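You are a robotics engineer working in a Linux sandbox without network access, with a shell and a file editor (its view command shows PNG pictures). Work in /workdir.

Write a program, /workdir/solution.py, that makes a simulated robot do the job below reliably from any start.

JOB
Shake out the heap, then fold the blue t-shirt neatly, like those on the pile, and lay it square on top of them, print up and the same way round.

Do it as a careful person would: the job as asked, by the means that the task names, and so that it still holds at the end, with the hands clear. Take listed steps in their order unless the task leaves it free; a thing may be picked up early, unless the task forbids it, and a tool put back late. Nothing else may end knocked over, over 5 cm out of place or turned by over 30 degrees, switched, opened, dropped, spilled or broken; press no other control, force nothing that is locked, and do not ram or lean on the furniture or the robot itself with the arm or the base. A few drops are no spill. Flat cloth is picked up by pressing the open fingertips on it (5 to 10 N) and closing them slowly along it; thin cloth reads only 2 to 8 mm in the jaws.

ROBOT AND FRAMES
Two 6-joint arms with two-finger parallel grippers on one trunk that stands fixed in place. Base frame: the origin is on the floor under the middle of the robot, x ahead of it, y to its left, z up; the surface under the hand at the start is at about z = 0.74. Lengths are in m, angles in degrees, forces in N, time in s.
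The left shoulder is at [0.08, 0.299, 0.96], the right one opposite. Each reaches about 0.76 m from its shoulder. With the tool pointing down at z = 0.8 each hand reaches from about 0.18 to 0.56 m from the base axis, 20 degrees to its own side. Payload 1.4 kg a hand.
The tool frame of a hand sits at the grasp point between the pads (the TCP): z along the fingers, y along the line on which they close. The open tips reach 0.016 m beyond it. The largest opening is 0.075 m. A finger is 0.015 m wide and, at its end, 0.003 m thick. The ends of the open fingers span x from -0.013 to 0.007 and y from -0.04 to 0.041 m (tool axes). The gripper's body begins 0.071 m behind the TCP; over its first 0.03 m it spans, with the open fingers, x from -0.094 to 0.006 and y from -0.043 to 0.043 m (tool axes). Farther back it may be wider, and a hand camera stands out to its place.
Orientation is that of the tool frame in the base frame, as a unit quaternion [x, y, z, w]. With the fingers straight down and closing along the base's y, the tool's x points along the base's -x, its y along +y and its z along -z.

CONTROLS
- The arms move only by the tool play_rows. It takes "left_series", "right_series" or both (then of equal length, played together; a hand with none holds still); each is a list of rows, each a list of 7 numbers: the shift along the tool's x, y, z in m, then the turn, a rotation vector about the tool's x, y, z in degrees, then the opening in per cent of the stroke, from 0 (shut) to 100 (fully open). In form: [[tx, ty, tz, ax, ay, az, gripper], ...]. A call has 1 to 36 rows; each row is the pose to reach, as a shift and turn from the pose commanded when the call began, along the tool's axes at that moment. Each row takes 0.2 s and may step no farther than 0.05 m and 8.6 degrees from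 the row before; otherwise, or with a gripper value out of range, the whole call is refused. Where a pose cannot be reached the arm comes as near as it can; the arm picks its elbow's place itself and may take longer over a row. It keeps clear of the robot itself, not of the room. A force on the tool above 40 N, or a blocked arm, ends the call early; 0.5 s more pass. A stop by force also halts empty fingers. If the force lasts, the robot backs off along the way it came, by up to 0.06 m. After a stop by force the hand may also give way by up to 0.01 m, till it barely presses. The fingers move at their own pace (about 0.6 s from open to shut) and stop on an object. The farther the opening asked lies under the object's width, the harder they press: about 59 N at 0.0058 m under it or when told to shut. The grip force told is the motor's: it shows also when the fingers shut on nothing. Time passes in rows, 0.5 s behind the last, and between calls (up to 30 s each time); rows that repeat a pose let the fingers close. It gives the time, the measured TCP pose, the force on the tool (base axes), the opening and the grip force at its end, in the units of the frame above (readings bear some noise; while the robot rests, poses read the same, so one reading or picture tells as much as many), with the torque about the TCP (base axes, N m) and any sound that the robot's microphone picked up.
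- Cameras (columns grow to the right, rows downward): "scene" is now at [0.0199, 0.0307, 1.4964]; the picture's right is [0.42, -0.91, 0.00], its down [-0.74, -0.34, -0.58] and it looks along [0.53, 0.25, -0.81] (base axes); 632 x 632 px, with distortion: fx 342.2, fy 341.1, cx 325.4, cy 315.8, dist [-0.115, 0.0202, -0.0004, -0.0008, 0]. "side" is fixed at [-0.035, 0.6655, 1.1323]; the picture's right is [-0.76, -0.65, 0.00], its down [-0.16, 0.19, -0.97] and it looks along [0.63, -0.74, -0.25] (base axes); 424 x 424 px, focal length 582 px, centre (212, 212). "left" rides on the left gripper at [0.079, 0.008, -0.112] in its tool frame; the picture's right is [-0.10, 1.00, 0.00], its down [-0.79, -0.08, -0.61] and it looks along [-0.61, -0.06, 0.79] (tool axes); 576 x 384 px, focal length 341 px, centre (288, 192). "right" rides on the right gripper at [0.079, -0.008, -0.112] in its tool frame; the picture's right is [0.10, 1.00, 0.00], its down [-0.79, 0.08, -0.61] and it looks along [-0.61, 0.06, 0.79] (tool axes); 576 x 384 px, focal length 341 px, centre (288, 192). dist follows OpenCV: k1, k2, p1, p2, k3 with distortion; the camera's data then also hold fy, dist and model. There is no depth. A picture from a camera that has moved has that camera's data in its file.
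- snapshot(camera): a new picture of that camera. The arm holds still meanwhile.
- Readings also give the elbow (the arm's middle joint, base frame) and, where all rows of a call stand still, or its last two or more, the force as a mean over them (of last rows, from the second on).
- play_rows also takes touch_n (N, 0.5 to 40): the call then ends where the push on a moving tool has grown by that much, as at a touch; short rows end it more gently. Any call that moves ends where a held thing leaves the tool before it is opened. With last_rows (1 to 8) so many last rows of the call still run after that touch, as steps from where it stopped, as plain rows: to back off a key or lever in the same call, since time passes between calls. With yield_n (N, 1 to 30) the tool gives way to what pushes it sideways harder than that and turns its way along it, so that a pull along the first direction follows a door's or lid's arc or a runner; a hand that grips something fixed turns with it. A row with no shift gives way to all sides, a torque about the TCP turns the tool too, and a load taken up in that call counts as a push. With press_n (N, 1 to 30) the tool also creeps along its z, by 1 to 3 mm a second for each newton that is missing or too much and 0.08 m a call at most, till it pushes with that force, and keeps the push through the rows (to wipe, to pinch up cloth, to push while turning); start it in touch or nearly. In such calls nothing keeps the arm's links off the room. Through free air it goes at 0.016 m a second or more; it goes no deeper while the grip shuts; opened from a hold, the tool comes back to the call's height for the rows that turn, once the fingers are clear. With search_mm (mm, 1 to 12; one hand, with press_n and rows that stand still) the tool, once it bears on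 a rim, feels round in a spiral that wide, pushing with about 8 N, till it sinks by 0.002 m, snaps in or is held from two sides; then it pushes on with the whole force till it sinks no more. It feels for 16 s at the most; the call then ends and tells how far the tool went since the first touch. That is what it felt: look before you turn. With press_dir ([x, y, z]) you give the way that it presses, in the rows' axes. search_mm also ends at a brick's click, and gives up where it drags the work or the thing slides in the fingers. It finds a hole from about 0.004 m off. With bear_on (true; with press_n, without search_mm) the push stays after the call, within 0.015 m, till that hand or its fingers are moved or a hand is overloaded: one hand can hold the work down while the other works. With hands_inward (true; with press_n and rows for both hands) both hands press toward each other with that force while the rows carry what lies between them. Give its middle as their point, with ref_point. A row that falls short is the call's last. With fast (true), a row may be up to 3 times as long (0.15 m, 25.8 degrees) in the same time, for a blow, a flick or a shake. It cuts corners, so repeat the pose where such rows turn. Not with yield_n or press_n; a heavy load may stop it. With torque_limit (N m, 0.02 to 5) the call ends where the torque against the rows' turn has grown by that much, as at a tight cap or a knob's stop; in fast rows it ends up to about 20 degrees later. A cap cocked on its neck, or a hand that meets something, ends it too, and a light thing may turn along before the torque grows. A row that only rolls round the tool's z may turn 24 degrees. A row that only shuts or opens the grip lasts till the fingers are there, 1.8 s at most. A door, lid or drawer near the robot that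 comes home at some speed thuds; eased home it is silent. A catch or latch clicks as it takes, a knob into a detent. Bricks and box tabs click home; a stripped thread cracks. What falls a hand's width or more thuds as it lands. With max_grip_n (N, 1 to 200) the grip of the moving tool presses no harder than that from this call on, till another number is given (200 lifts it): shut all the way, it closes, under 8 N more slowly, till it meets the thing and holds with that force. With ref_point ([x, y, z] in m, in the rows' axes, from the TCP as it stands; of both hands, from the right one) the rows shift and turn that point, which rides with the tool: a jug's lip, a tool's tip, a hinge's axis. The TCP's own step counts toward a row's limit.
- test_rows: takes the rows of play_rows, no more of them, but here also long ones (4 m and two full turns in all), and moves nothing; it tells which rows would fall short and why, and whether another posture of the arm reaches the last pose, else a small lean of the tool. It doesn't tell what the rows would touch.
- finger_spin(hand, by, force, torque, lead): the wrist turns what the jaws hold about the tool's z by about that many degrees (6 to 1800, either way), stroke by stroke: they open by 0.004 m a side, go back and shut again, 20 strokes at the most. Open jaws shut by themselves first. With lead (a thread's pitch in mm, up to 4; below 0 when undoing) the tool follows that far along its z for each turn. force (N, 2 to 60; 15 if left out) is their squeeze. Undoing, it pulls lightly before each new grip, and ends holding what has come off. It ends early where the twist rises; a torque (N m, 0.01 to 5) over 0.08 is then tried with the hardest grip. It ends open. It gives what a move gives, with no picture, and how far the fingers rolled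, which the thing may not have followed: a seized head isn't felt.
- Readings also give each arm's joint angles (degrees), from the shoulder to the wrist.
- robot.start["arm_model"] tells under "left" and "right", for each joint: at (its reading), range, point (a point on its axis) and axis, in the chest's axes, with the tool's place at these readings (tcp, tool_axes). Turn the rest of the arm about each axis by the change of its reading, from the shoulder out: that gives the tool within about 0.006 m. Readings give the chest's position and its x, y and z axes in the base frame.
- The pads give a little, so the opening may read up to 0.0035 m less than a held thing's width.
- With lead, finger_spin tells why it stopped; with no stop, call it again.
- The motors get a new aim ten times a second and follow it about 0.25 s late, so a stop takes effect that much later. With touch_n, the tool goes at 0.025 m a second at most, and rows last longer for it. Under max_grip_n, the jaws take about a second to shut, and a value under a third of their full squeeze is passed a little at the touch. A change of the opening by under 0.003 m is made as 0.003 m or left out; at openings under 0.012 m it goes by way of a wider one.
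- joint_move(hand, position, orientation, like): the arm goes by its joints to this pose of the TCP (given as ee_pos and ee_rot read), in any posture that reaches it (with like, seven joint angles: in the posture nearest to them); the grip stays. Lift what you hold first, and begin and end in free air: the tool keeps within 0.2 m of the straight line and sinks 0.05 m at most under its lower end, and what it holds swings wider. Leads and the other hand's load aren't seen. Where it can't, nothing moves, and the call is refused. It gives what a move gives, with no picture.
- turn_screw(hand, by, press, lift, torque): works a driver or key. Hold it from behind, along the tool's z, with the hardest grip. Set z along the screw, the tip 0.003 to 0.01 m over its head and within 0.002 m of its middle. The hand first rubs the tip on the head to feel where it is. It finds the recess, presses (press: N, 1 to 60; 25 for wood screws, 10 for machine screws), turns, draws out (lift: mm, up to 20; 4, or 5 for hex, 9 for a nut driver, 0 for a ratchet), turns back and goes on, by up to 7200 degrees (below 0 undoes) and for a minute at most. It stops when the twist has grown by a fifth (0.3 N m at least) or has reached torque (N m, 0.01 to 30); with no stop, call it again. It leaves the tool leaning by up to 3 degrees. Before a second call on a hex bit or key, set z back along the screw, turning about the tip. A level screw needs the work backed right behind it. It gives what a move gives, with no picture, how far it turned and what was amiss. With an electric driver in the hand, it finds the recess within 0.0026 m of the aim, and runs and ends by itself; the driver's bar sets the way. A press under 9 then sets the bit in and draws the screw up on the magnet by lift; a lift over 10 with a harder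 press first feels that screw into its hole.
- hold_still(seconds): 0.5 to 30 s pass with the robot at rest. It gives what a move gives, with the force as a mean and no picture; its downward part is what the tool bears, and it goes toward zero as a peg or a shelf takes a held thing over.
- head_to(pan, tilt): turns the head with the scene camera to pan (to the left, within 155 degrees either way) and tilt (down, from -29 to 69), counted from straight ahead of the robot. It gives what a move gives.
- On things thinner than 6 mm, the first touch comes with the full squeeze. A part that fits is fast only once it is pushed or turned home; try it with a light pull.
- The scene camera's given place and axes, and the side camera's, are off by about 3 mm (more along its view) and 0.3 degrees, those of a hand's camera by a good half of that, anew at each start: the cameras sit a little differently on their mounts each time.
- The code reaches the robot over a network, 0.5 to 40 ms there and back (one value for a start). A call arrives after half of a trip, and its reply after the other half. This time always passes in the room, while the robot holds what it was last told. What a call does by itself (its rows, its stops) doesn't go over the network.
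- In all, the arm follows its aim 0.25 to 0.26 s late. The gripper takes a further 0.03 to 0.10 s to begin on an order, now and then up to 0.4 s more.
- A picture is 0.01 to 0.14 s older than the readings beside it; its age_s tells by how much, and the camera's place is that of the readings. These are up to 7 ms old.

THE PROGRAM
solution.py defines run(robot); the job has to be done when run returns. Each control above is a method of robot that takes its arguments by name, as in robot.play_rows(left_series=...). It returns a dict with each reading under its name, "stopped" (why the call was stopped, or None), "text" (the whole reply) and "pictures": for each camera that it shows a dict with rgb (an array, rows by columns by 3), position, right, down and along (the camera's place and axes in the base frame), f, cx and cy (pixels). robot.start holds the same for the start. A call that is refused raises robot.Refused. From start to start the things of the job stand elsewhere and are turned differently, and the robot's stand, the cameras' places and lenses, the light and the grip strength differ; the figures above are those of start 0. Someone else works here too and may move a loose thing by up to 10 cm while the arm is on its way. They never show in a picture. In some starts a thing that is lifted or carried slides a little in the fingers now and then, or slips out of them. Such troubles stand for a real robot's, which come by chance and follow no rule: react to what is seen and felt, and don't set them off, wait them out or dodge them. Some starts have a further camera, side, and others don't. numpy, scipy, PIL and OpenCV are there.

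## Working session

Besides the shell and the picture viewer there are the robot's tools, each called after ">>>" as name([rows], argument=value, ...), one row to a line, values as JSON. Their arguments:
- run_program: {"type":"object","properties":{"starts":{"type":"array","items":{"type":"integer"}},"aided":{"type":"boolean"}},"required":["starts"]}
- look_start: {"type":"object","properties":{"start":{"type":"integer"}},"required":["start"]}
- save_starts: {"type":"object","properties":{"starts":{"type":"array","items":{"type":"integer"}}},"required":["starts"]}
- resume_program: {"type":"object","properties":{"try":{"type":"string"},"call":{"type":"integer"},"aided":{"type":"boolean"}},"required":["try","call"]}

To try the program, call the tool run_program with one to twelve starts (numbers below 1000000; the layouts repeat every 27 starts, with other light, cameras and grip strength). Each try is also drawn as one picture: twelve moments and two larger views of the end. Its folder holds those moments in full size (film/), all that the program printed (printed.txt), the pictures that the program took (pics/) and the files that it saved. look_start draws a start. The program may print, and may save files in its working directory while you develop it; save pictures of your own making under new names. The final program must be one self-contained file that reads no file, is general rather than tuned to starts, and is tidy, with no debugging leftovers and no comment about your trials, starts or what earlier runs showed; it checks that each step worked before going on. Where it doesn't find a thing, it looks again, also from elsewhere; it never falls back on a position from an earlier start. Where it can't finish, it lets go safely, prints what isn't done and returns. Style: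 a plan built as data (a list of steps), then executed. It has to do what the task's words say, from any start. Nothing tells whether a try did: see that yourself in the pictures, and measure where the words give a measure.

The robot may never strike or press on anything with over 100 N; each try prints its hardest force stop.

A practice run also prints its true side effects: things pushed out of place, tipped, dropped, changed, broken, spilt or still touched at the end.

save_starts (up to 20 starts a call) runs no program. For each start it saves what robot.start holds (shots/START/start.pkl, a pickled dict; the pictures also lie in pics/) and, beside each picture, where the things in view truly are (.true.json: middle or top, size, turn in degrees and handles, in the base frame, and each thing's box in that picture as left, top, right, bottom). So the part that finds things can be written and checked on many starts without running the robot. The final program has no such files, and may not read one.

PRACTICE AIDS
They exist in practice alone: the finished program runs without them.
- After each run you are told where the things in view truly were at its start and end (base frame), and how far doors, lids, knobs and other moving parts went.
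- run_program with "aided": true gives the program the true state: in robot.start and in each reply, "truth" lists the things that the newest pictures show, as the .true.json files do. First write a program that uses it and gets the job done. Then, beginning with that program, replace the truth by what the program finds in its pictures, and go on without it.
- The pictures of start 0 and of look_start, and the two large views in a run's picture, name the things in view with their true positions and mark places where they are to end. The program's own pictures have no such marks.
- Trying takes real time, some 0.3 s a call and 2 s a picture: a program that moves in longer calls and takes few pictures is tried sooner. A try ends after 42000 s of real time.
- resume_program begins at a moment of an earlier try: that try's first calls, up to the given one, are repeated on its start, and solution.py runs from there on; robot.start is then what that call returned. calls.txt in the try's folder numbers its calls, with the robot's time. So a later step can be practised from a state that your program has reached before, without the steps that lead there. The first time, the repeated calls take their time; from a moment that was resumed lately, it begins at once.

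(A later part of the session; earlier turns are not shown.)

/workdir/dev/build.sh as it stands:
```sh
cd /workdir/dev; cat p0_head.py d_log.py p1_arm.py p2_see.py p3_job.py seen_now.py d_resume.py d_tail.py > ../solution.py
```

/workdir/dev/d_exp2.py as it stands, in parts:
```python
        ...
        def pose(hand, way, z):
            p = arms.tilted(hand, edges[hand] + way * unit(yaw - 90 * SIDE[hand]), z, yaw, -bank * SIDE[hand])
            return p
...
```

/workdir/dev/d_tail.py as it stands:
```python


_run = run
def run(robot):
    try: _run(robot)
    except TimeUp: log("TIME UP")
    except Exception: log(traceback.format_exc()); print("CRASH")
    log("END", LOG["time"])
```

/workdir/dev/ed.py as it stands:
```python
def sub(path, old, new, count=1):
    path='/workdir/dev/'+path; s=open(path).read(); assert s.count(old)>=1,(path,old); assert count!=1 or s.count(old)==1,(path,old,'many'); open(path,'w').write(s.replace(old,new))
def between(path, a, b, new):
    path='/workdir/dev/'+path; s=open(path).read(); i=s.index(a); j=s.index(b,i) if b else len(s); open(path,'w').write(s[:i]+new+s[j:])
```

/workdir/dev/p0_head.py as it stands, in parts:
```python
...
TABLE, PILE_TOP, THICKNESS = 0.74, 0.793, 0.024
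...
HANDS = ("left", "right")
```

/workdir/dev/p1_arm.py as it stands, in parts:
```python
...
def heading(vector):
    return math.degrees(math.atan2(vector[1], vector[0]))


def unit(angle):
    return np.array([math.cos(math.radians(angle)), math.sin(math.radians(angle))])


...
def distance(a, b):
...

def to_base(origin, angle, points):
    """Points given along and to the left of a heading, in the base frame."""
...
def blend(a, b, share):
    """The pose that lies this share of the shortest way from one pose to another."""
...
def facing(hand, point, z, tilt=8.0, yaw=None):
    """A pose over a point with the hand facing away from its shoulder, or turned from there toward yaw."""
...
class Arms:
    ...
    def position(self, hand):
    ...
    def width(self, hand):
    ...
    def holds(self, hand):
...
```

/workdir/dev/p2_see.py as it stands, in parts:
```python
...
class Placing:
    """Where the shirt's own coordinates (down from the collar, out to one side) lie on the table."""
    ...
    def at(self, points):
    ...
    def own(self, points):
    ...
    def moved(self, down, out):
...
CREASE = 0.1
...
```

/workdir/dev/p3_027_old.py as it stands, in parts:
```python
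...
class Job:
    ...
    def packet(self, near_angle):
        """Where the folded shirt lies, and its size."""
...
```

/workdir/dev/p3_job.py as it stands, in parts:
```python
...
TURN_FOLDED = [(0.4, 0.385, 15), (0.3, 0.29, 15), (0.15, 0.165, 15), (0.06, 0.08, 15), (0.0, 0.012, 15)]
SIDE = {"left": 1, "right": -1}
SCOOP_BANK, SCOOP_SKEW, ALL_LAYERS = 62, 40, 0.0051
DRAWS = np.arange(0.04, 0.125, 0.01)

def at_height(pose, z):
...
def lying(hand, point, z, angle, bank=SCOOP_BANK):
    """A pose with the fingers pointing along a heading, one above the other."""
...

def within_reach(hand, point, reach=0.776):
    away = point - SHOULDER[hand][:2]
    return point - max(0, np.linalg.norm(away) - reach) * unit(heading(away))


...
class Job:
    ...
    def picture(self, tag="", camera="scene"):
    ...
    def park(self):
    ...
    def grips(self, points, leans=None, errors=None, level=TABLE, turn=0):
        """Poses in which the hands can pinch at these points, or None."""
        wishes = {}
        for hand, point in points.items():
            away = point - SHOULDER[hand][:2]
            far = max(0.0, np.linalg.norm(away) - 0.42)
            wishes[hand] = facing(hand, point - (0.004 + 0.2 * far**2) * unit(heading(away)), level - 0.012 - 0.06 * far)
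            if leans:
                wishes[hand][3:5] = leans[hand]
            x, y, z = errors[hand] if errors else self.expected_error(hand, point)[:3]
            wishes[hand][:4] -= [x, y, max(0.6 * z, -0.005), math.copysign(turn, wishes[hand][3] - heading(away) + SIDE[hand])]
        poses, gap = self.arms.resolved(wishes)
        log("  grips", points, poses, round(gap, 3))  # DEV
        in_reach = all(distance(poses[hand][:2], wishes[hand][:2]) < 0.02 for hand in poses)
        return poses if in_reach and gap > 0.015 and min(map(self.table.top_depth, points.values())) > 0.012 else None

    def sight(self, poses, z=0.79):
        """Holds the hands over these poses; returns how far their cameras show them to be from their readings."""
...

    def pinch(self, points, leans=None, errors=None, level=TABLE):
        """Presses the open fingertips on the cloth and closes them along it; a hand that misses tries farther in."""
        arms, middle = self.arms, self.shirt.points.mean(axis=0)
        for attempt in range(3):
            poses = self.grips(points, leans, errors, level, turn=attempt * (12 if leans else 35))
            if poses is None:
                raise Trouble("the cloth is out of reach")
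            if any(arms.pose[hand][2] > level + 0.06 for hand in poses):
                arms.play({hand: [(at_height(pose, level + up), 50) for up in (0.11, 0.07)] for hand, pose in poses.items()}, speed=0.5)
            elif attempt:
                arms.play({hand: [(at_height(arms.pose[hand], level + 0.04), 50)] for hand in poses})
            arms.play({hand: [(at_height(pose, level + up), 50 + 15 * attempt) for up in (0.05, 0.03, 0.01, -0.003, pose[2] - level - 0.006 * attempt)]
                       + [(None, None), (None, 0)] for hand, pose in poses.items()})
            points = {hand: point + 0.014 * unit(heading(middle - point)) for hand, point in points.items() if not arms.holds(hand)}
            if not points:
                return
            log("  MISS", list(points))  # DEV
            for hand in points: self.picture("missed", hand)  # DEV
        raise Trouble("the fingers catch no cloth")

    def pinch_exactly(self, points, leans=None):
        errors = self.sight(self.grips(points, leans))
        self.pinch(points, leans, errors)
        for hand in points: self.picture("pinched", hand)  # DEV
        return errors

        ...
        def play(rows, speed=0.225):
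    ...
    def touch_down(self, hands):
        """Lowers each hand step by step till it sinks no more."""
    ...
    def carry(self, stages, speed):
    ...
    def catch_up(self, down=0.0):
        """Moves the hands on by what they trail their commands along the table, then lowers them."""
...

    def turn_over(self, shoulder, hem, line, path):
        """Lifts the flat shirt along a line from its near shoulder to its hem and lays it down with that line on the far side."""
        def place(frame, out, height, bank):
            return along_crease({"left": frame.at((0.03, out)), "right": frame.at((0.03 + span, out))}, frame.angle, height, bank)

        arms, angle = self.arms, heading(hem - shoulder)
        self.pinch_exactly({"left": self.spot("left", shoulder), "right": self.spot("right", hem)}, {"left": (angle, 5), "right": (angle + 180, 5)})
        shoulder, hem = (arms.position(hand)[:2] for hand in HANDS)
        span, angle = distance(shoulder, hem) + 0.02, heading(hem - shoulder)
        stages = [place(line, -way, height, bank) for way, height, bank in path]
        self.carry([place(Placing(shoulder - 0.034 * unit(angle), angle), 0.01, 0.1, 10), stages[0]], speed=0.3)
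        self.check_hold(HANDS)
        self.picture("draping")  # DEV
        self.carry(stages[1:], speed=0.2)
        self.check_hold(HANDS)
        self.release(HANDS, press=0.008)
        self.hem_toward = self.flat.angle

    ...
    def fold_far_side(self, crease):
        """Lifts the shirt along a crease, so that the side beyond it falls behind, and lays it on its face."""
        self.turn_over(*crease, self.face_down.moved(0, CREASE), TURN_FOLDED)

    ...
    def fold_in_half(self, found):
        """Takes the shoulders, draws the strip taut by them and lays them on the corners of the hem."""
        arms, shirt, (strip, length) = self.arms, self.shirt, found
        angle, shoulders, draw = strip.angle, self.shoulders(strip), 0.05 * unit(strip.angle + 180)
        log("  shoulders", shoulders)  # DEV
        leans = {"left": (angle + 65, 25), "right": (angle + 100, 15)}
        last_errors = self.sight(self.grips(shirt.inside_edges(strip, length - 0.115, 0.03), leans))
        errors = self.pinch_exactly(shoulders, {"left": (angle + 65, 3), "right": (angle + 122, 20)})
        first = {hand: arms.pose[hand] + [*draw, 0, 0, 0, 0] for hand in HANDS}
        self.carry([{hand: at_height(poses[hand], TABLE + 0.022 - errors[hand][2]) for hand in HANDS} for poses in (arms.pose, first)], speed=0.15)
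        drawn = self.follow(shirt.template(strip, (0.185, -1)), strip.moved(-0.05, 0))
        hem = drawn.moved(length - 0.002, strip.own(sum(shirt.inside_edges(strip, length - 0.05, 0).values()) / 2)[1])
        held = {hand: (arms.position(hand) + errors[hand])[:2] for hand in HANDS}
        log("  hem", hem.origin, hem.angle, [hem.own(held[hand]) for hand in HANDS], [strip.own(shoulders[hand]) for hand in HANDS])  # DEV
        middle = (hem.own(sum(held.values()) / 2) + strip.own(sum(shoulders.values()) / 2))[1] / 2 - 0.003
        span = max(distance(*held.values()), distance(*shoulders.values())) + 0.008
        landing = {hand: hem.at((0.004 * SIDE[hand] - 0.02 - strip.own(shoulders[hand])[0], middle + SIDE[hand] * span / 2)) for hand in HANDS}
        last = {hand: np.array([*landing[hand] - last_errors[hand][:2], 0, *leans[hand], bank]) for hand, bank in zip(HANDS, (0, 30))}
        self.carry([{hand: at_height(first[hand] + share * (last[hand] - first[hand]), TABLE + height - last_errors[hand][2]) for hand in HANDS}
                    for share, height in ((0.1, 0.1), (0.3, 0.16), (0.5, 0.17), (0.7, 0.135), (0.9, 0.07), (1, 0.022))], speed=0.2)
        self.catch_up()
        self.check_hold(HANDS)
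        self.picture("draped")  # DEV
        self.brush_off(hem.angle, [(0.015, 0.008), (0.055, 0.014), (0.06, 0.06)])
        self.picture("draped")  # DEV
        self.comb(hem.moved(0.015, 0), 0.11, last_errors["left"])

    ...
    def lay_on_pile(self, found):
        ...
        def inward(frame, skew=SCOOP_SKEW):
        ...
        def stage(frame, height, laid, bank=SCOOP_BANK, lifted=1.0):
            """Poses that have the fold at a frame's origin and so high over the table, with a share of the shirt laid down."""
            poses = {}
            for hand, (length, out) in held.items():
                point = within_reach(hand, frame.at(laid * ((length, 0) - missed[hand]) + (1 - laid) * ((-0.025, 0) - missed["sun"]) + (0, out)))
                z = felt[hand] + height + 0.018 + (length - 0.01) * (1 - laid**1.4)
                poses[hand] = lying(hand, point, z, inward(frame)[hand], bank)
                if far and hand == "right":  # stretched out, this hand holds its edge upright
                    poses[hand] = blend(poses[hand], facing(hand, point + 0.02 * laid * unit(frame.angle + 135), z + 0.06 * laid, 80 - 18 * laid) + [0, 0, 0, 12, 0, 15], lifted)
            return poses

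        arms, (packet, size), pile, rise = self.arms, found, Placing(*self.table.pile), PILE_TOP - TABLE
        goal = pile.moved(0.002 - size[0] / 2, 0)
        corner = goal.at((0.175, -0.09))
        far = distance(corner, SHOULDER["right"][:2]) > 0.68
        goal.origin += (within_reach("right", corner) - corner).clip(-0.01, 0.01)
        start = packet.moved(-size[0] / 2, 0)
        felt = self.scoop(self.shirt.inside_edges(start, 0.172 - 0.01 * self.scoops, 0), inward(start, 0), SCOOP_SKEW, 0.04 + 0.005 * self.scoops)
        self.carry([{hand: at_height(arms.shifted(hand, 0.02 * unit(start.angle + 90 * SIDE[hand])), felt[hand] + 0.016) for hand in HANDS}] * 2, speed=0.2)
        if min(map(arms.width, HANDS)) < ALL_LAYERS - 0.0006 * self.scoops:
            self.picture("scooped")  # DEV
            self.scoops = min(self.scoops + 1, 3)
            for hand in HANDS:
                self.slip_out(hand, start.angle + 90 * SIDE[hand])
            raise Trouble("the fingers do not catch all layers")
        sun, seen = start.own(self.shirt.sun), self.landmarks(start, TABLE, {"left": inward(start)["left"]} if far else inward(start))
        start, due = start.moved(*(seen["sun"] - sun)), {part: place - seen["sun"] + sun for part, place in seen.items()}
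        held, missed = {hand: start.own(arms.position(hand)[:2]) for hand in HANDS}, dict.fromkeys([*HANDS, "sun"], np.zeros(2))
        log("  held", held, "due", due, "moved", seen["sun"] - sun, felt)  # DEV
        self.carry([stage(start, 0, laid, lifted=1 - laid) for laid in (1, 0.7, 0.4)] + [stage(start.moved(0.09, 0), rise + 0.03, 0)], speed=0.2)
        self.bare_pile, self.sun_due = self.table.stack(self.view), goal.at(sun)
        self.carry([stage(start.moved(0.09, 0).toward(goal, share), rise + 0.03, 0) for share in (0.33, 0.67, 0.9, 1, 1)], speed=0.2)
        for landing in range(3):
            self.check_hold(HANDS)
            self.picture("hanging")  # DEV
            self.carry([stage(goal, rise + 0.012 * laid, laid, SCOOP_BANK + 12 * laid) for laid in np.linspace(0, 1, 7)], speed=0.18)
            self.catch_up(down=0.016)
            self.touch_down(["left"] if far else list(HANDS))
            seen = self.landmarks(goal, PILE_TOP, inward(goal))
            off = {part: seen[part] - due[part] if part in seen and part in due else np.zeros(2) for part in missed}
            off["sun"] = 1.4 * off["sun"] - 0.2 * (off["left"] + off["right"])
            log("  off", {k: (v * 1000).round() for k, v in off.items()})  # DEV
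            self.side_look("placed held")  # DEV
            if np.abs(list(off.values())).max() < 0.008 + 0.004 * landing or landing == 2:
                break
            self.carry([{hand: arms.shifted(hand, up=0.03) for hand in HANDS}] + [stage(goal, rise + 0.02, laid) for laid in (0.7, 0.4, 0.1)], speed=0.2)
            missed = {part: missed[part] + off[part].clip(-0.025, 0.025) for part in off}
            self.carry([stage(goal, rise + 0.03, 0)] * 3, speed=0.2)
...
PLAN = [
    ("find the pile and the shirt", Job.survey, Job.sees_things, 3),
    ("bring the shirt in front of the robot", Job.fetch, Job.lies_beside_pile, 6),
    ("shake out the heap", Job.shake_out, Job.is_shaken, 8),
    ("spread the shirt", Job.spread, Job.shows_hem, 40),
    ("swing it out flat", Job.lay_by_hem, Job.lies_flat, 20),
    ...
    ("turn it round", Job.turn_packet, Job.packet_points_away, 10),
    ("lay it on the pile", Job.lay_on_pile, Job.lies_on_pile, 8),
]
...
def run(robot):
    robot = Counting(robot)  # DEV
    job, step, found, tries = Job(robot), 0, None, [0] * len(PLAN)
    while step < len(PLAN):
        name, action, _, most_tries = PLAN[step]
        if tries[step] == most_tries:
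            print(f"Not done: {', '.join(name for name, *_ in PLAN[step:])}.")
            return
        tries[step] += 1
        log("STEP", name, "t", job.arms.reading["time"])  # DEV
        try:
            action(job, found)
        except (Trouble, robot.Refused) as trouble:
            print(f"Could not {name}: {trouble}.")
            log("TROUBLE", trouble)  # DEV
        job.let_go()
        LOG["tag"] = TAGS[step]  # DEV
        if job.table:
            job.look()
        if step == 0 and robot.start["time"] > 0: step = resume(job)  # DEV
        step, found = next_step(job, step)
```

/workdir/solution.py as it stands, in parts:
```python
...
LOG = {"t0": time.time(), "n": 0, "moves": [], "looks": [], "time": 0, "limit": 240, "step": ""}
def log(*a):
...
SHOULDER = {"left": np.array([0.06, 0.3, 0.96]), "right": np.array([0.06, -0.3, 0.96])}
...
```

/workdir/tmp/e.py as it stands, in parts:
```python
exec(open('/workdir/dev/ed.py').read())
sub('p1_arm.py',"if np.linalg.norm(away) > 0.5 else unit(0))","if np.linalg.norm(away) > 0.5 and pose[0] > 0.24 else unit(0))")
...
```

```bash
cd /workdir && python3 - <<'E'
exec(open('/workdir/dev/ed.py').read())
sub('p3_job.py','''            far = max(0.0, np.linalg.norm(away) - 0.42)
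            wishes[hand] = facing(hand, point - (0.004 + 0.2 * far**2) * unit(heading(away)), level - 0.012 - 0.06 * far)''','''            far, press = max(0.0, np.linalg.norm(away) - 0.42), np.interp(np.linalg.norm(away), (0.16, 0.3, 0.42, 0.72), (0.005, 0.012, 0.012, 0.03))
            wishes[hand] = facing(hand, point - (0.004 + 0.2 * far**2) * unit(heading(away)), level - press)''')
sub('p3_job.py','''    def pinch(self, points, leans=None, errors=None, level=TABLE):
        """Presses the open fingertips on the cloth and closes them along it; a hand that misses tries farther in."""''','''    def pinch(self, points, leans=None, errors=None, level=TABLE, two_layers=()):
        """Presses the open fingertips on the cloth and closes them along it; a hand that catches too little tries farther in."""''')
sub('p3_job.py','''            arms.play({hand: [(at_height(pose, level + up), 50 + 15 * attempt) for up in (0.05, 0.03, 0.01, -0.003, pose[2] - level - 0.006 * attempt)]
                       + [(None, None), (None, 0)] for hand, pose in poses.items()})
            points = {hand: point + 0.014 * unit(heading(middle - point)) for hand, point in points.items() if not arms.holds(hand)}''','''            arms.play({hand: [(at_height(pose, max(level + up, pose[2] - 0.005 * attempt)), 50 + 15 * attempt) for up in (0.05, 0.03, 0.01, -0.003, -0.1)]
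                       + [(None, None), (None, 0)] for hand, pose in poses.items()})
            points = {hand: point + 0.014 * unit(heading(middle - point)) for hand, point in points.items()
                      if not arms.holds(hand) or hand in two_layers and arms.width(hand) < TWO_LAYERS}''')
sub('p3_job.py','''    def pinch_exactly(self, points, leans=None):
        errors = self.sight(self.grips(points, leans))
        self.pinch(points, leans, errors)''','''    def pinch_exactly(self, points, leans=None, two_layers=()):
        errors = self.sight(self.grips(points, leans))
        self.pinch(points, leans, errors, two_layers=two_layers)''')
sub('p3_job.py','''def turn_over(self, shoulder, hem, line, path):''','''def turn_over(self, shoulder, hem, line, path, two_layers=()):''')
sub('p3_job.py','''{"left": (angle, 5), "right": (angle + 180, 5)})
        shoulder, hem =''','''{"left": (angle, 5), "right": (angle + 180, 5)}, two_layers)
        shoulder, hem =''')
sub('p3_job.py','''self.face_down.moved(0, CREASE), TURN_FOLDED)''','''self.face_down.moved(0, CREASE), TURN_FOLDED, two_layers=["right"])''')
sub('p3_job.py','''SCOOP_BANK, SCOOP_SKEW, ALL_LAYERS = 62, 40, 0.0051''','''SCOOP_BANK, SCOOP_SKEW, TWO_LAYERS, ALL_LAYERS = 62, 40, 0.0024, 0.0051''')
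sub('p3_job.py','''hem.at((0.004 * SIDE[hand] - 0.02 - strip.own''','''hem.at((0.004 * SIDE[hand] - 0.003 - strip.own''')
sub('p3_job.py','''0.172 - 0.01 * self.scoops, 0)''','''min(0.175, 0.405 - size[0]) - 0.01 * self.scoops, 0)''')
sub('p3_job.py','goal = pile.moved(0.002 - size[0] / 2, 0)','goal = pile.moved(-size[0] / 2, 0)')
sub('p3_job.py','''        start, due = start.moved(*(seen["sun"] - sun)), {part: place - seen["sun"] + sun for part, place in seen.items()}
        held, missed = {hand: start.own(arms.position(hand)[:2]) for hand in HANDS}, dict.fromkeys([*HANDS, "sun"], np.zeros(2))''','''        start, due = start.moved(*(seen["sun"] - sun)), {part: place - seen["sun"] + sun + TAUT * (part in HANDS) for part, place in seen.items()}
        held, missed = {hand: start.own(arms.position(hand)[:2]) + TAUT for hand in HANDS}, dict.fromkeys([*HANDS, "sun"], np.zeros(2))''')
sub('p3_job.py','DRAWS = np.arange(0.04, 0.125, 0.01)','DRAWS, TAUT = np.arange(0.04, 0.125, 0.01), np.array([0.007, 0])')
sub('p3_job.py','self.catch_up(down=0.016)','self.catch_up(down=0.03)')
sub('p3_job.py','((-0.025, 0) - missed','((-0.03, 0) - missed')
sub('p3_job.py','Job.lies_on_pile, 8)','Job.lies_on_pile, 16)')
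E
python3 dev/seen.py 035_start185 118; sh dev/build.sh; python3 dev/mock2.py 0 2>&1 | tail -3; grep -h "area\|STEP" runs/035_start176/log.txt | cut -c1-120 | head -60
```

```text
{'left': array([ 0.006,  0.004, -0.002,  0.045, -0.006, -0.072]), 'right': array([ 0.004, -0.004, -0.002, -0.004,  0.018,  0.004])}
survey ok 2s cpu0.5 d0 a6 g35 | far ok 15s cpu0.2 d0 a27 g35 | near ok 15s cpu0.2 d0 a13 g35 | closer ok 9s cpu0.1 d0 a3 g35 | half ok 23s cpu0.3 d0 a22 g34 | turn ok 17s cpu0.1 d0 a6 g35 | pile ok 32s cpu0.5 d0 a8 g35 | LAYOUT 0 flat [0.46 0.38] -88.0 down [0.51 0.35] -76.0 strip [0.41 0.33] -76.0 pile [ 0.5 -0.3] 5
STEP find the pile and the shirt t 0.0
STEP shake out the heap t 3.4
STEP spread the shirt t 24.9
  body misfit 0.0074 area 0.100 [0.533 0.165] -10.875
STEP spread the shirt t 58.0
  body misfit 0.0031 area 0.125 [0.605 0.181] -1.7
STEP swing it out flat t 76.2
  flat misfit 0.0031 area 0.168 sun 0.0060 [0.429 0.355] -86.45 [0.172 0.002]
  flat misfit 0.0031 area 0.168 sun 0.0060 [0.429 0.355] -86.45 [0.172 0.002]
STEP fold its far side in t 98.5
  one side misfit 0.0047 area 0.137 [0.472 0.363] -76.625 [0.005 0.024]
STEP turn it on its back t 115.2
  body misfit 0.0076 area 0.137 [ 0.471 -0.061] -85.5
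STEP swing it out flat t 134.3
  flat misfit 0.0068 area 0.126 sun 0.0064 [0.55  0.329] -105.375 [ 0.154 -0.119]
  body misfit 0.0044 area 0.126 [ 0.433 -0.114] -94.625
STEP swing it out flat t 151.6
  flat misfit 0.0076 area 0.125 sun 0.0057 [0.545 0.326] -103.425 [ 0.149 -0.124]
  body misfit 0.0040 area 0.125 [ 0.456 -0.101] -89.55
STEP swing it out flat t 169.7
STEP spread the shirt t 186.3
STEP spread the shirt t 231.6
  body misfit 0.0058 area 0.092 [0.533 0.202] 8.05
STEP swing it out flat t 254.0
  flat misfit 0.0093 area 0.110 sun 0.0055 [0.393 0.36 ] -85.825 [ 0.407 -0.078]
  body misfit 0.0049 area 0.110 [ 0.428 -0.107] -86.8
STEP swing it out flat t 271.8
  body misfit 0.0055 area 0.113 [ 0.429 -0.109] -91.125
STEP swing it out flat t 293.8
  body misfit 0.0058 area 0.111 [ 0.445 -0.103] -87.7
STEP swing it out flat t 314.9
```

```bash
cd /workdir && python3 - <<'E'
exec(open('/workdir/dev/ed.py').read())
sub('p3_job.py','''    while step < len(PLAN):
''','''    LOG["job"] = job  # DEV
    while step < len(PLAN):
''')
open('/workdir/dev/d_tail.py','w').write('''

_run = run
def inspect(job):
    LOG["fresh"] = 0
    c = job.table.pile[0]; d = unit(heading(c - SHOULDER["left"][:2]))
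    job.carry([{"left": facing("left", c - 0.2 * d, z, 95)} for z in (0.96, 0.89, 0.89, 0.89)], speed=0.5)
    job.picture("inspect", "left"); job.park()
def run(robot):
    try: _run(robot); inspect(LOG["job"])
    except TimeUp: log("TIME UP")
    except Exception: log(traceback.format_exc()); print("CRASH")
    log("END", LOG["time"])
''')
E
sh dev/build.sh; python3 -c "import ast;ast.parse(open('/workdir/solution.py').read())"
```

```text
(no output)
```

>>> resume_program(try="035_start185", call=118, aided=true)

```text
start 185: the program ran to its end; ended at 248 s after 46 calls; force stops 0; side effects: none; picture: runs/038_start185/film.png
truly, at the start (base frame, m): blue t-shirt middle [0.383, 0.284, 0.777], its own corners (two of the hem, then the upper outer ends) [[0.423, 0.341, 0.742], [0.412, 0.288, 0.742], [0.312, 0.199, 0.741], [0.348, 0.339, 0.745]], the middle of its top edge [0.355, 0.265, 0.797], 17% lying open
truly, at the end (base frame, m): blue t-shirt middle [0.731, -0.089, 0.806], its own corners (two of the hem, then the upper outer ends) [[0.774, 0.015, 0.803], [0.832, -0.071, 0.806], [0.733, -0.066, 0.798], [0.759, -0.111, 0.803]], the middle of its top edge [0.805, -0.008, 0.803], 29% lying open
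```

```bash
cd /workdir && sed -n '11,200p' runs/038_start185/log.txt | cut -c1-170 | grep -v "LOOK\|TEXT"; python3 dev/judge.py 038; sed -i 's/if name in HANDS: im=cv2.resize(cam\[.rgb.\]\[:,96:480\],(S,S),interpolation=cv2.INTER_AREA)/if name in HANDS: im=cv2.resize(cam["rgb"][:,96:480],(S,S),interpolation=cv2.INTER_AREA)/' dev/all.py; S=400 C=4 python3 dev/all.py 038 "scooped,hanging,placed held,final,inspect:hand" 185
```

```text
STEP lay it on the pile t 190.8
  #6 t=194.7 real=1176 rows=7
      l [0.54  0.269 0.862] y24 t0 b-62 err=[ -6   4 -12] F=[-3 -2 -1] w=45.2
      r [0.474 0.03  0.861] y-56 t0 b62 err=[-18  -8 -22] F=[ 0 -1  2] w=44.9
  #7 t=196.2 real=1177 rows=5
      l [0.54  0.269 0.76 ] y24 t0 b-62 err=[-3 -2  9] F=[-8 -3  6] w=45.2
      r [0.474 0.03  0.759] y-56 t0 b62 err=[-4 -1  8] F=[-3  0  6] w=44.9
  #8 t=197.0 real=1178 rows=1
      l [0.54  0.269 0.753] y24 t0 b-62 err=[-3 -2 16] F=[-9 -2  7] w=44.9
      r [0.474 0.03  0.752] y-56 t0 b62 err=[ 0  2 15] F=[-6 -5  9] w=44.6
  #9 t=200.3 real=1203 rows=10
      l [0.525 0.215 0.741] y24 t0 b-62 err=[ 4  0 15] F=[-4 -1  6] w=6.3
      r [0.489 0.084 0.739] y-56 t0 b62 err=[ 6  0 16] F=[-2 -3  4] w=6.3
  #10 t=201.3 real=1213 rows=2
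      l [0.53  0.234 0.762] y24 t0 b-62 err=[-4 -4 -3] F=[-3 -2  0] w=5.9
      r [0.483 0.065 0.76 ] y-56 t0 b62 err=[ 0  5 -2] F=[ 3  4 -6] w=6.3
  held {'left': array([0.167, 0.08 ]), 'right': array([ 0.169, -0.086])} due {'left': array([0.179, 0.085]), 'sun': array([0.073, 0.01 ])} moved [-0.002  0.001] {'left': 
  #12 t=206.6 real=1272 rows=22
      l [0.43  0.257 1.005] y24 t0 b-62 err=[ -3  -2 -12] F=[-2 -2 -5] w=5.9
      r [0.385 0.097 1.005] y63 t80 b15 err=[ -1   2 -10] F=[-1  2 -4] w=6.3
  #13 t=210.1 real=1312 rows=14
      l [ 0.554 -0.12   1.005] y75 t0 b-62 err=[-4  0  5] F=[-7  8 -3] w=5.9
      r [ 0.65  -0.255  1.005] y16 t80 b15 err=[-7 10  3] F=[-9  2 -1] w=5.9
  #15 t=213.1 real=1355 rows=12
      l [ 0.715 -0.006  0.829] y75 t0 b-74 err=[-4  1 -1] F=[-10   4   2] w=5.9
      r [ 0.793 -0.137  0.887] y25 t74 b15 err=[ -9  -3 -15] F=[-13  -2   0] w=5.9
  #16 t=214.6 real=1375 rows=4
      l [ 0.718 -0.007  0.799] y69 t0 b-74 err=[ 2  0 11] F=[-10   4   6] w=5.9
      r [ 0.802 -0.134  0.887] y13 t74 b15 err=[ -5   4 -10] F=[8 2 0] w=5.9
  #17 t=215.4 real=1384 rows=1
      l [ 0.718 -0.007  0.792] y69 t0 b-74 err=[ 3 -1 15] F=[-10   4   5] w=5.9
  #18 t=216.1 real=1394 rows=1
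      l [ 0.718 -0.007  0.785] y69 t0 b-74 err=[ 3 -2 21] F=[-10   4   6] w=5.9
  off {'left': array([ -1., -12.]), 'right': array([0., 0.]), 'sun': array([13., -9.])}
  #21 t=218.6 real=1423 rows=8
      l [ 0.57  -0.109  0.988] y75 t0 b-62 err=[ 3 -9 -5] F=[ 6 -6  0] w=5.9
      r [ 0.664 -0.244  0.994] y17 t78 b15 err=[ -2   3 -22] F=[7 0 0] w=5.9
  #22 t=219.7 real=1434 rows=3
      l [ 0.538 -0.12   1.005] y75 t0 b-62 err=[ 3 -6 -6] F=[ 6 -5  1] w=5.9
      r [ 0.634 -0.256  1.005] y16 t80 b15 err=[  0   6 -14] F=[7 0 0] w=6.3
  #24 t=222.7 real=1462 rows=12
      l [0.708 0.005 0.829] y75 t0 b-74 err=[-7 -2 -1] F=[-7  2  3] w=5.9
      r [ 0.793 -0.137  0.887] y25 t74 b15 err=[-14   2 -16] F=[-17  -3   0] w=6.3
  #25 t=224.3 real=1479 rows=4
      l [0.715 0.006 0.799] y75 t0 b-74 err=[-2 -6 13] F=[-8  2  5] w=5.9
      r [ 0.807 -0.138  0.887] y7 t74 b15 err=[-8 18  1] F=[-17  -3   0] w=6.3
  #26 t=225.0 real=1489 rows=1
      l [0.715 0.006 0.792] y75 t0 b-74 err=[-1 -7 17] F=[-8  2  5] w=5.9
  off {'left': array([-2., -4.]), 'right': array([0., 0.]), 'sun': array([27., -4.])}
  #29 t=227.7 real=1521 rows=9
      l [ 0.555 -0.108  0.988] y75 t0 b-62 err=[ 3 -9 -5] F=[ 6 -7  0] w=5.9
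      r [ 0.65  -0.244  0.994] y17 t78 b15 err=[ -1   4 -22] F=[5 0 0] w=6.3
  #30 t=229.0 real=1534 rows=4
      l [ 0.515 -0.131  1.005] y75 t0 b-62 err=[ 1 -6 -9] F=[ 7 -7  0] w=5.9
      r [ 0.611 -0.267  1.005] y15 t80 b15 err=[  0   7 -14] F=[ 7  0 -1] w=6.3
  #32 t=232.2 real=1563 rows=13
      l [0.707 0.009 0.829] y75 t0 b-74 err=[-7 -2 -1] F=[-7  3  2] w=5.9
      r [ 0.793 -0.137  0.887] y25 t74 b15 err=[-13   3 -17] F=[-15  -1  -1] w=6.3
  #33 t=233.7 real=1580 rows=4
      l [0.714 0.011 0.799] y75 t0 b-74 err=[-3 -8 10] F=[-8  2  5] w=5.9
      r [ 0.806 -0.139  0.887] y13 t74 b3 err=[-8 18 -5] F=[-16  -3   0] w=6.3
  #34 t=234.4 real=1591 rows=1
      l [0.714 0.011 0.792] y75 t0 b-74 err=[-1 -8 18] F=[-8  2  4] w=5.9
  off {'left': array([-1.,  0.]), 'right': array([0., 0.]), 'sun': array([26., -6.])}
  #37 t=238.5 real=1665 rows=15
      r [ 0.84  -0.206  0.943] y13 t92 b3 err=[-1  1 -9] F=[-4 -1 -1] w=22.1
  #39 t=240.5 real=1685 rows=7
      l [0.667 0.076 0.87 ] y75 t0 b-74 err=[  1   4 -18] F=[ 6 -2 -2] w=22.1
  #42 t=243.1 real=1690 rows=8
      l [0.17  0.55  0.965] y60 t5 b0 err=[ 9 -2 -1] F=[-2 -6 -3] w=37.0
      r [ 0.17  -0.55   0.965] y-60 t5 b0 err=[ 0 -9 -1] F=[-2  5 -5] w=37.3
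  stack overhang 0.023 sun 0.0059 [ 0.015 -0.002]
  #44 t=246.0 real=1693 rows=11
      l [0.56  0.005 0.89 ] y-31 t92 b0 err=[-2  2 -7] F=[-4  2  3] w=37.0
  #46 t=248.3 real=1695 rows=8
      l [0.17  0.55  0.965] y60 t5 b0 err=[-1 11 -2] F=[-2 -4 -4] w=37.0
END 248.3
038_start185
   placed held corners [[-99, -121], [-104, 102], [64, -92], [100, 92]] neck [105  -1] hem [[102, 41], [69, -54]] high 119 mean 25
   placed held corners [[-99, -121], [-104, 102], [64, -92], [99, 91]] neck [105  -1] hem [[102, 41], [69, -54]] high 119 mean 25
   placed held corners [[-84, -122], [-108, 100], [117, -31], [95, 107]] neck [105  12] hem [[100, 53], [75, -47]] high 127 mean 28
   placed held corners [[-84, -122], [-108, 100], [117, -31], [95, 107]] neck [104  11] hem [[101, 53], [75, -47]] high 127 mean 28
   placed held corners [[-87, -123], [-106, 101], [118, -34], [96, 111]] neck [104  12] hem [[102, 55], [73, -47]] high 120 mean 26
   placed held corners [[-85, -122], [-106, 101], [123, -99], [97, 113]] neck [114  20] hem [[102, 56], [99, -46]] high 35 mean 13
   placed held corners [[-87, -122], [-105, 102], [122, -101], [100, 113]] neck [115  18] hem [[104, 55], [98, -49]] high 37 mean 13
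   final corners [[-87, -122], [-105, 102], [122, -101], [100, 113]] neck [115  18] hem [[104, 55], [98, -49]] high 37 mean 13
```

View /workdir/tmp/a.jpg

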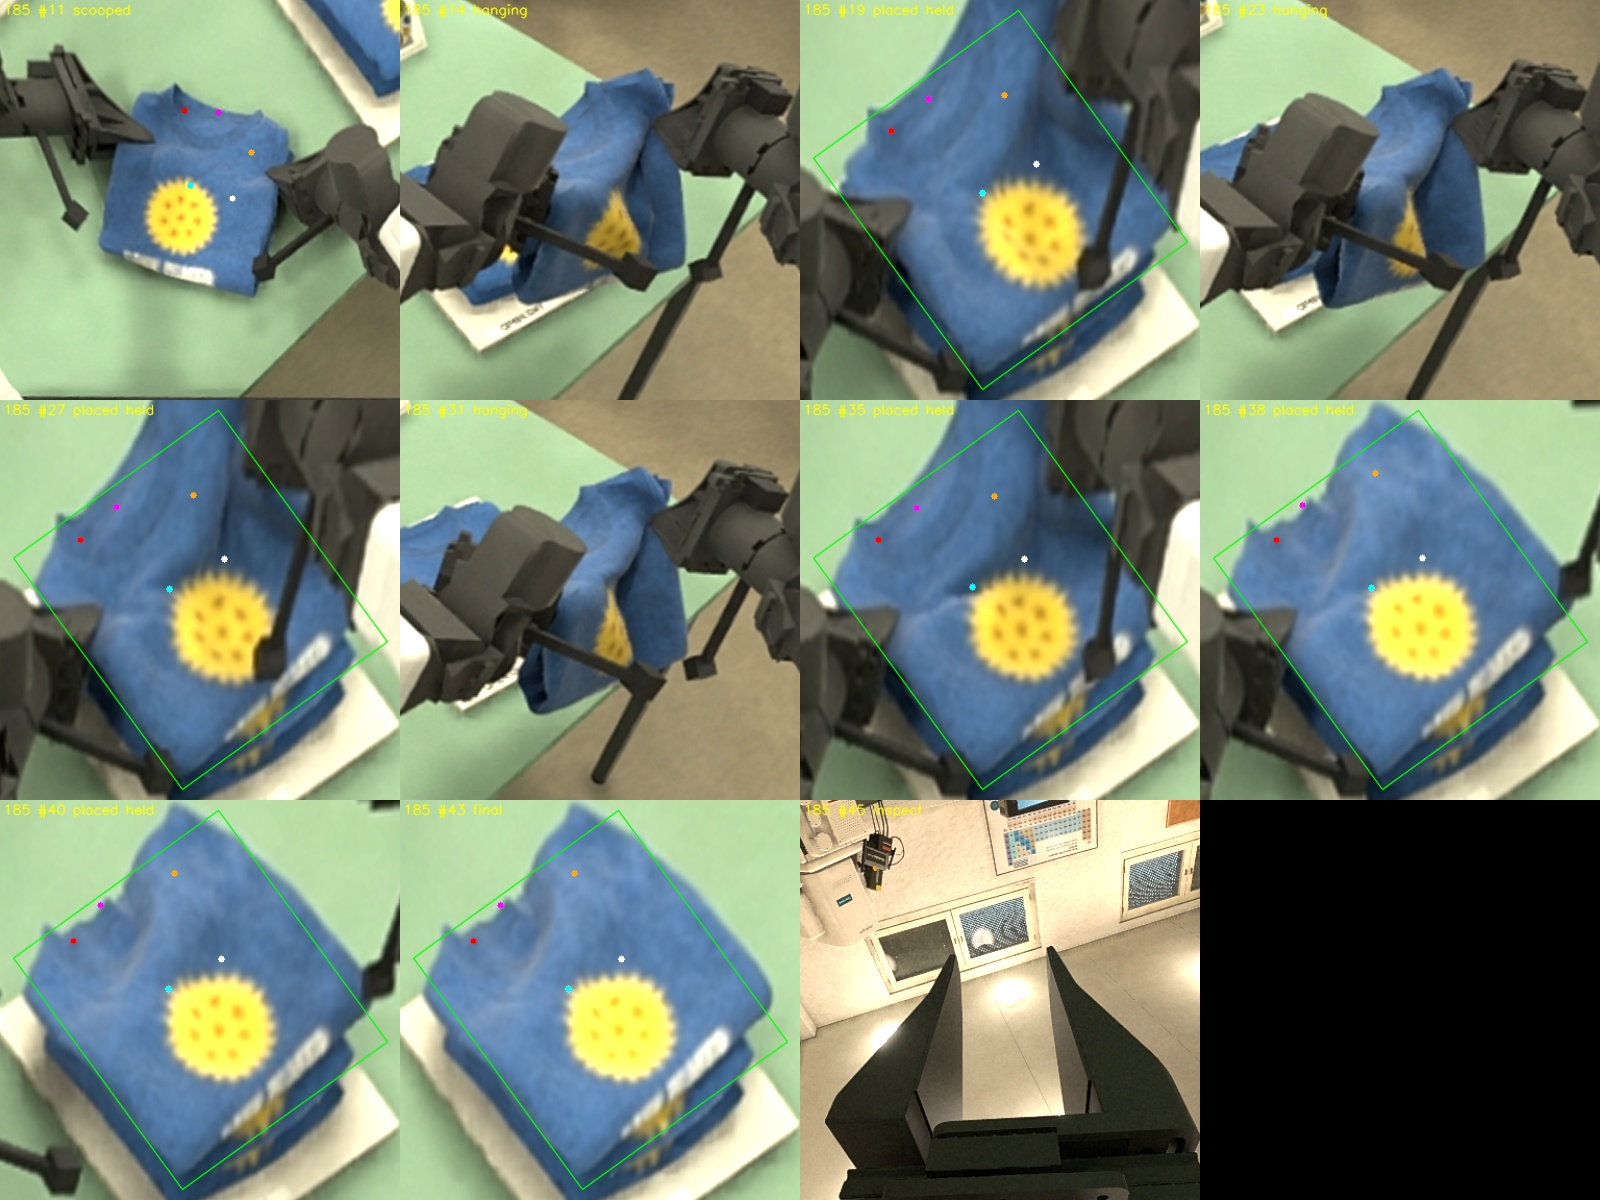

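```bash
cd /workdir && python3 - <<'E'
exec(open('/workdir/dev/ed.py').read())
between('p3_job.py','                point = within_reach(hand, frame.at(laid','            return poses','''                point = frame.at(laid * ((length, 0) - missed[hand]) + (1 - laid) * ((-0.03, 0) - missed["sun"]) + (0, out))
                z = felt[hand] + height + 0.018 + (length - 0.01) * (1 - laid**1.4)
                poses[hand] = lying(hand, point, z, inward(frame)[hand], bank)
                if hand not in flat:  # stretched out, this hand holds its edge upright
                    point = within_reach(hand, to_base(point, frame.angle, (-0.034 * laid, 0.014 * laid)), 0.758)
                    poses[hand] = blend(poses[hand], facing(hand, point, z + 0.06 * laid, 80 - 18 * laid) + [0, 0, 0, 12, 0, 15], lifted)
''')
between('p3_job.py','        arms, (packet, size), pile, rise =','        felt = self.scoop','''        arms, (packet, size), rise = self.arms, found, PILE_TOP - TABLE
        start, goal = packet.moved(-size[0] / 2, 0), Placing(*self.table.pile).moved(-size[0] / 2, 0)
        flat = HANDS if distance(goal.at((0.175, -0.09)), SHOULDER["right"][:2]) < 0.68 else HANDS[:1]
''')
sub('p3_job.py','''{"left": inward(start)["left"]} if far else inward(start))''','''{hand: inward(start)[hand] for hand in flat})''')
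sub('p3_job.py','''self.touch_down(["left"] if far else list(HANDS))''','''self.touch_down(flat)''')
sub('p3_job.py','''if part in seen and part in due else np.zeros(2) for part in missed}''','''if part in seen and part in due else 1.4 * (seen["sun"] - sun) for part in missed}''')
sub('p3_job.py','def within_reach(hand, point, reach=0.776):','def within_reach(hand, point, reach):')
sub('d_tail.py','c - 0.2 * d, z, 95)} for z in (0.96, 0.89, 0.89, 0.89)','c - 0.14 * d, z, 50)} for z in (0.95, 0.87, 0.87, 0.87)')
E
sh dev/build.sh; python3 dev/mock2.py 8,13,15,23,25 2>&1 | grep -o "pile ok.*\|pile TR.*\|Error.*"
```

```text
pile ok 36s cpu0.6 d15 a25 g35 | LAYOUT 8 flat [0.36 0.45] -72.0 down [0.43 0.44] -68.0 strip [0.36 0.38] -68.0 pile [ 0.7  -0.13] 33
pile ok 37s cpu0.8 d15 a30 g35 | LAYOUT 13 flat [0.36 0.46] -72.0 down [0.43 0.43] -68.0 strip [0.36 0.37] -68.0 pile [ 0.72 -0.13] 46
pile ok 38s cpu1.4 d30 a38 g35 | LAYOUT 15 flat [0.36 0.45] -72.0 down [0.44 0.44] -70.0 strip [0.36 0.38] -70.0 pile [ 0.73 -0.14] 59
pile ok 37s cpu0.9 d15 a25 g35 | LAYOUT 23 flat [0.36 0.46] -72.0 down [0.43 0.45] -68.0 strip [0.36 0.38] -68.0 pile [ 0.73 -0.1 ] 35
pile ok 37s cpu1.0 d15 a25 g35 | LAYOUT 25 flat [0.36 0.46] -72.0 down [0.43 0.45] -68.0 strip [0.35 0.38] -68.0 pile [ 0.71 -0.13] 53
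```

>>> resume_program(try="035_start185", call=118, aided=true)

```text
start 185: the program ran to its end; ended at 235 s after 37 calls; force stops 0; side effects: none; picture: runs/039_start185/film.png
truly, at the start (base frame, m): blue t-shirt middle [0.383, 0.284, 0.777], its own corners (two of the hem, then the upper outer ends) [[0.423, 0.341, 0.742], [0.412, 0.288, 0.742], [0.312, 0.199, 0.741], [0.348, 0.339, 0.745]], the middle of its top edge [0.355, 0.265, 0.797], 17% lying open
truly, at the end (base frame, m): blue t-shirt middle [0.72, -0.095, 0.805], its own corners (two of the hem, then the upper outer ends) [[0.782, 0.013, 0.803], [0.817, -0.089, 0.806], [0.714, -0.081, 0.798], [0.741, -0.122, 0.803]], the middle of its top edge [0.809, -0.013, 0.796], 30% lying open
```

```bash
cd /workdir && grep "off {\|stack\|held {" runs/039_start185/log.txt | cut -c1-170; python3 dev/judge.py 039; S=400 C=4 python3 dev/all.py 039 "hanging,placed held,final,inspect:hand" 185
```

```text
  held {'left': array([0.167, 0.08 ]), 'right': array([ 0.169, -0.086])} due {'left': array([0.179, 0.085]), 'sun': array([0.073, 0.01 ])} moved [-0.002  0.001] {'left': 
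  #18 LOOK placed held {'centre': [0.726, -0.103, 0.819], 'top_z': 0.914, 'own_corners': [[0.792, -0.004, 0.812], [0.809, -0.105, 0.863], [0.73, -0.085, 0.798], [0.757, -
  off {'left': array([  1., -13.]), 'right': array([  5., -10.]), 'sun': array([ 4., -6.])}
  #19 LOOK placed held {'centre': [0.726, -0.103, 0.819], 'top_z': 0.914, 'own_corners': [[0.792, -0.004, 0.812], [0.809, -0.106, 0.863], [0.73, -0.085, 0.798], [0.757, -
  #26 LOOK placed held {'centre': [0.712, -0.098, 0.82], 'top_z': 0.92, 'own_corners': [[0.78, 0.006, 0.815], [0.791, -0.098, 0.867], [0.716, -0.084, 0.798], [0.74, -0.12
  off {'left': array([-5., -2.]), 'right': array([-3.,  5.]), 'sun': array([-1.,  4.])}
  #27 LOOK placed held {'centre': [0.713, -0.098, 0.82], 'top_z': 0.92, 'own_corners': [[0.78, 0.006, 0.815], [0.792, -0.098, 0.867], [0.716, -0.084, 0.798], [0.74, -0.12
  #29 LOOK placed held {'centre': [0.722, -0.098, 0.805], 'top_z': 0.828, 'own_corners': [[0.784, 0.008, 0.804], [0.818, -0.093, 0.806], [0.716, -0.084, 0.798], [0.742, -
  #31 LOOK placed held {'centre': [0.72, -0.095, 0.805], 'top_z': 0.828, 'own_corners': [[0.782, 0.013, 0.803], [0.817, -0.089, 0.806], [0.714, -0.081, 0.798], [0.741, -0
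  #32 LOOK placed held {'centre': [0.72, -0.095, 0.805], 'top_z': 0.828, 'own_corners': [[0.782, 0.013, 0.803], [0.817, -0.089, 0.806], [0.714, -0.081, 0.798], [0.741, -0
  stack overhang 0.019 sun 0.0058 [-0.     0.007]
039_start185
   placed held corners [[-103, -121], [-103, 95], [109, -54], [109, 83]] neck [104  -9] hem [[107, 32], [62, -60]] high 121 mean 26
   placed held corners [[-103, -121], [-103, 95], [109, -53], [109, 83]] neck [104  -8] hem [[107, 32], [61, -60]] high 121 mean 26
   placed held corners [[-115, -107], [-101, 114], [100, -36], [103, 102]] neck [97  5] hem [[103, 47], [51, -43]] high 127 mean 27
   placed held corners [[-115, -107], [-101, 114], [100, -36], [104, 101]] neck [97  5] hem [[103, 47], [52, -44]] high 127 mean 27
   placed held corners [[-116, -107], [-101, 115], [96, -113], [104, 106]] neck [114  11] hem [[107, 47], [75, -55]] high 35 mean 12
   placed held corners [[-116, -108], [-102, 114], [96, -114], [107, 105]] neck [114   9] hem [[109, 46], [75, -57]] high 35 mean 12
   final corners [[-116, -108], [-102, 114], [96, -114], [107, 105]] neck [114   9] hem [[109, 46], [75, -57]] high 35 mean 12
```

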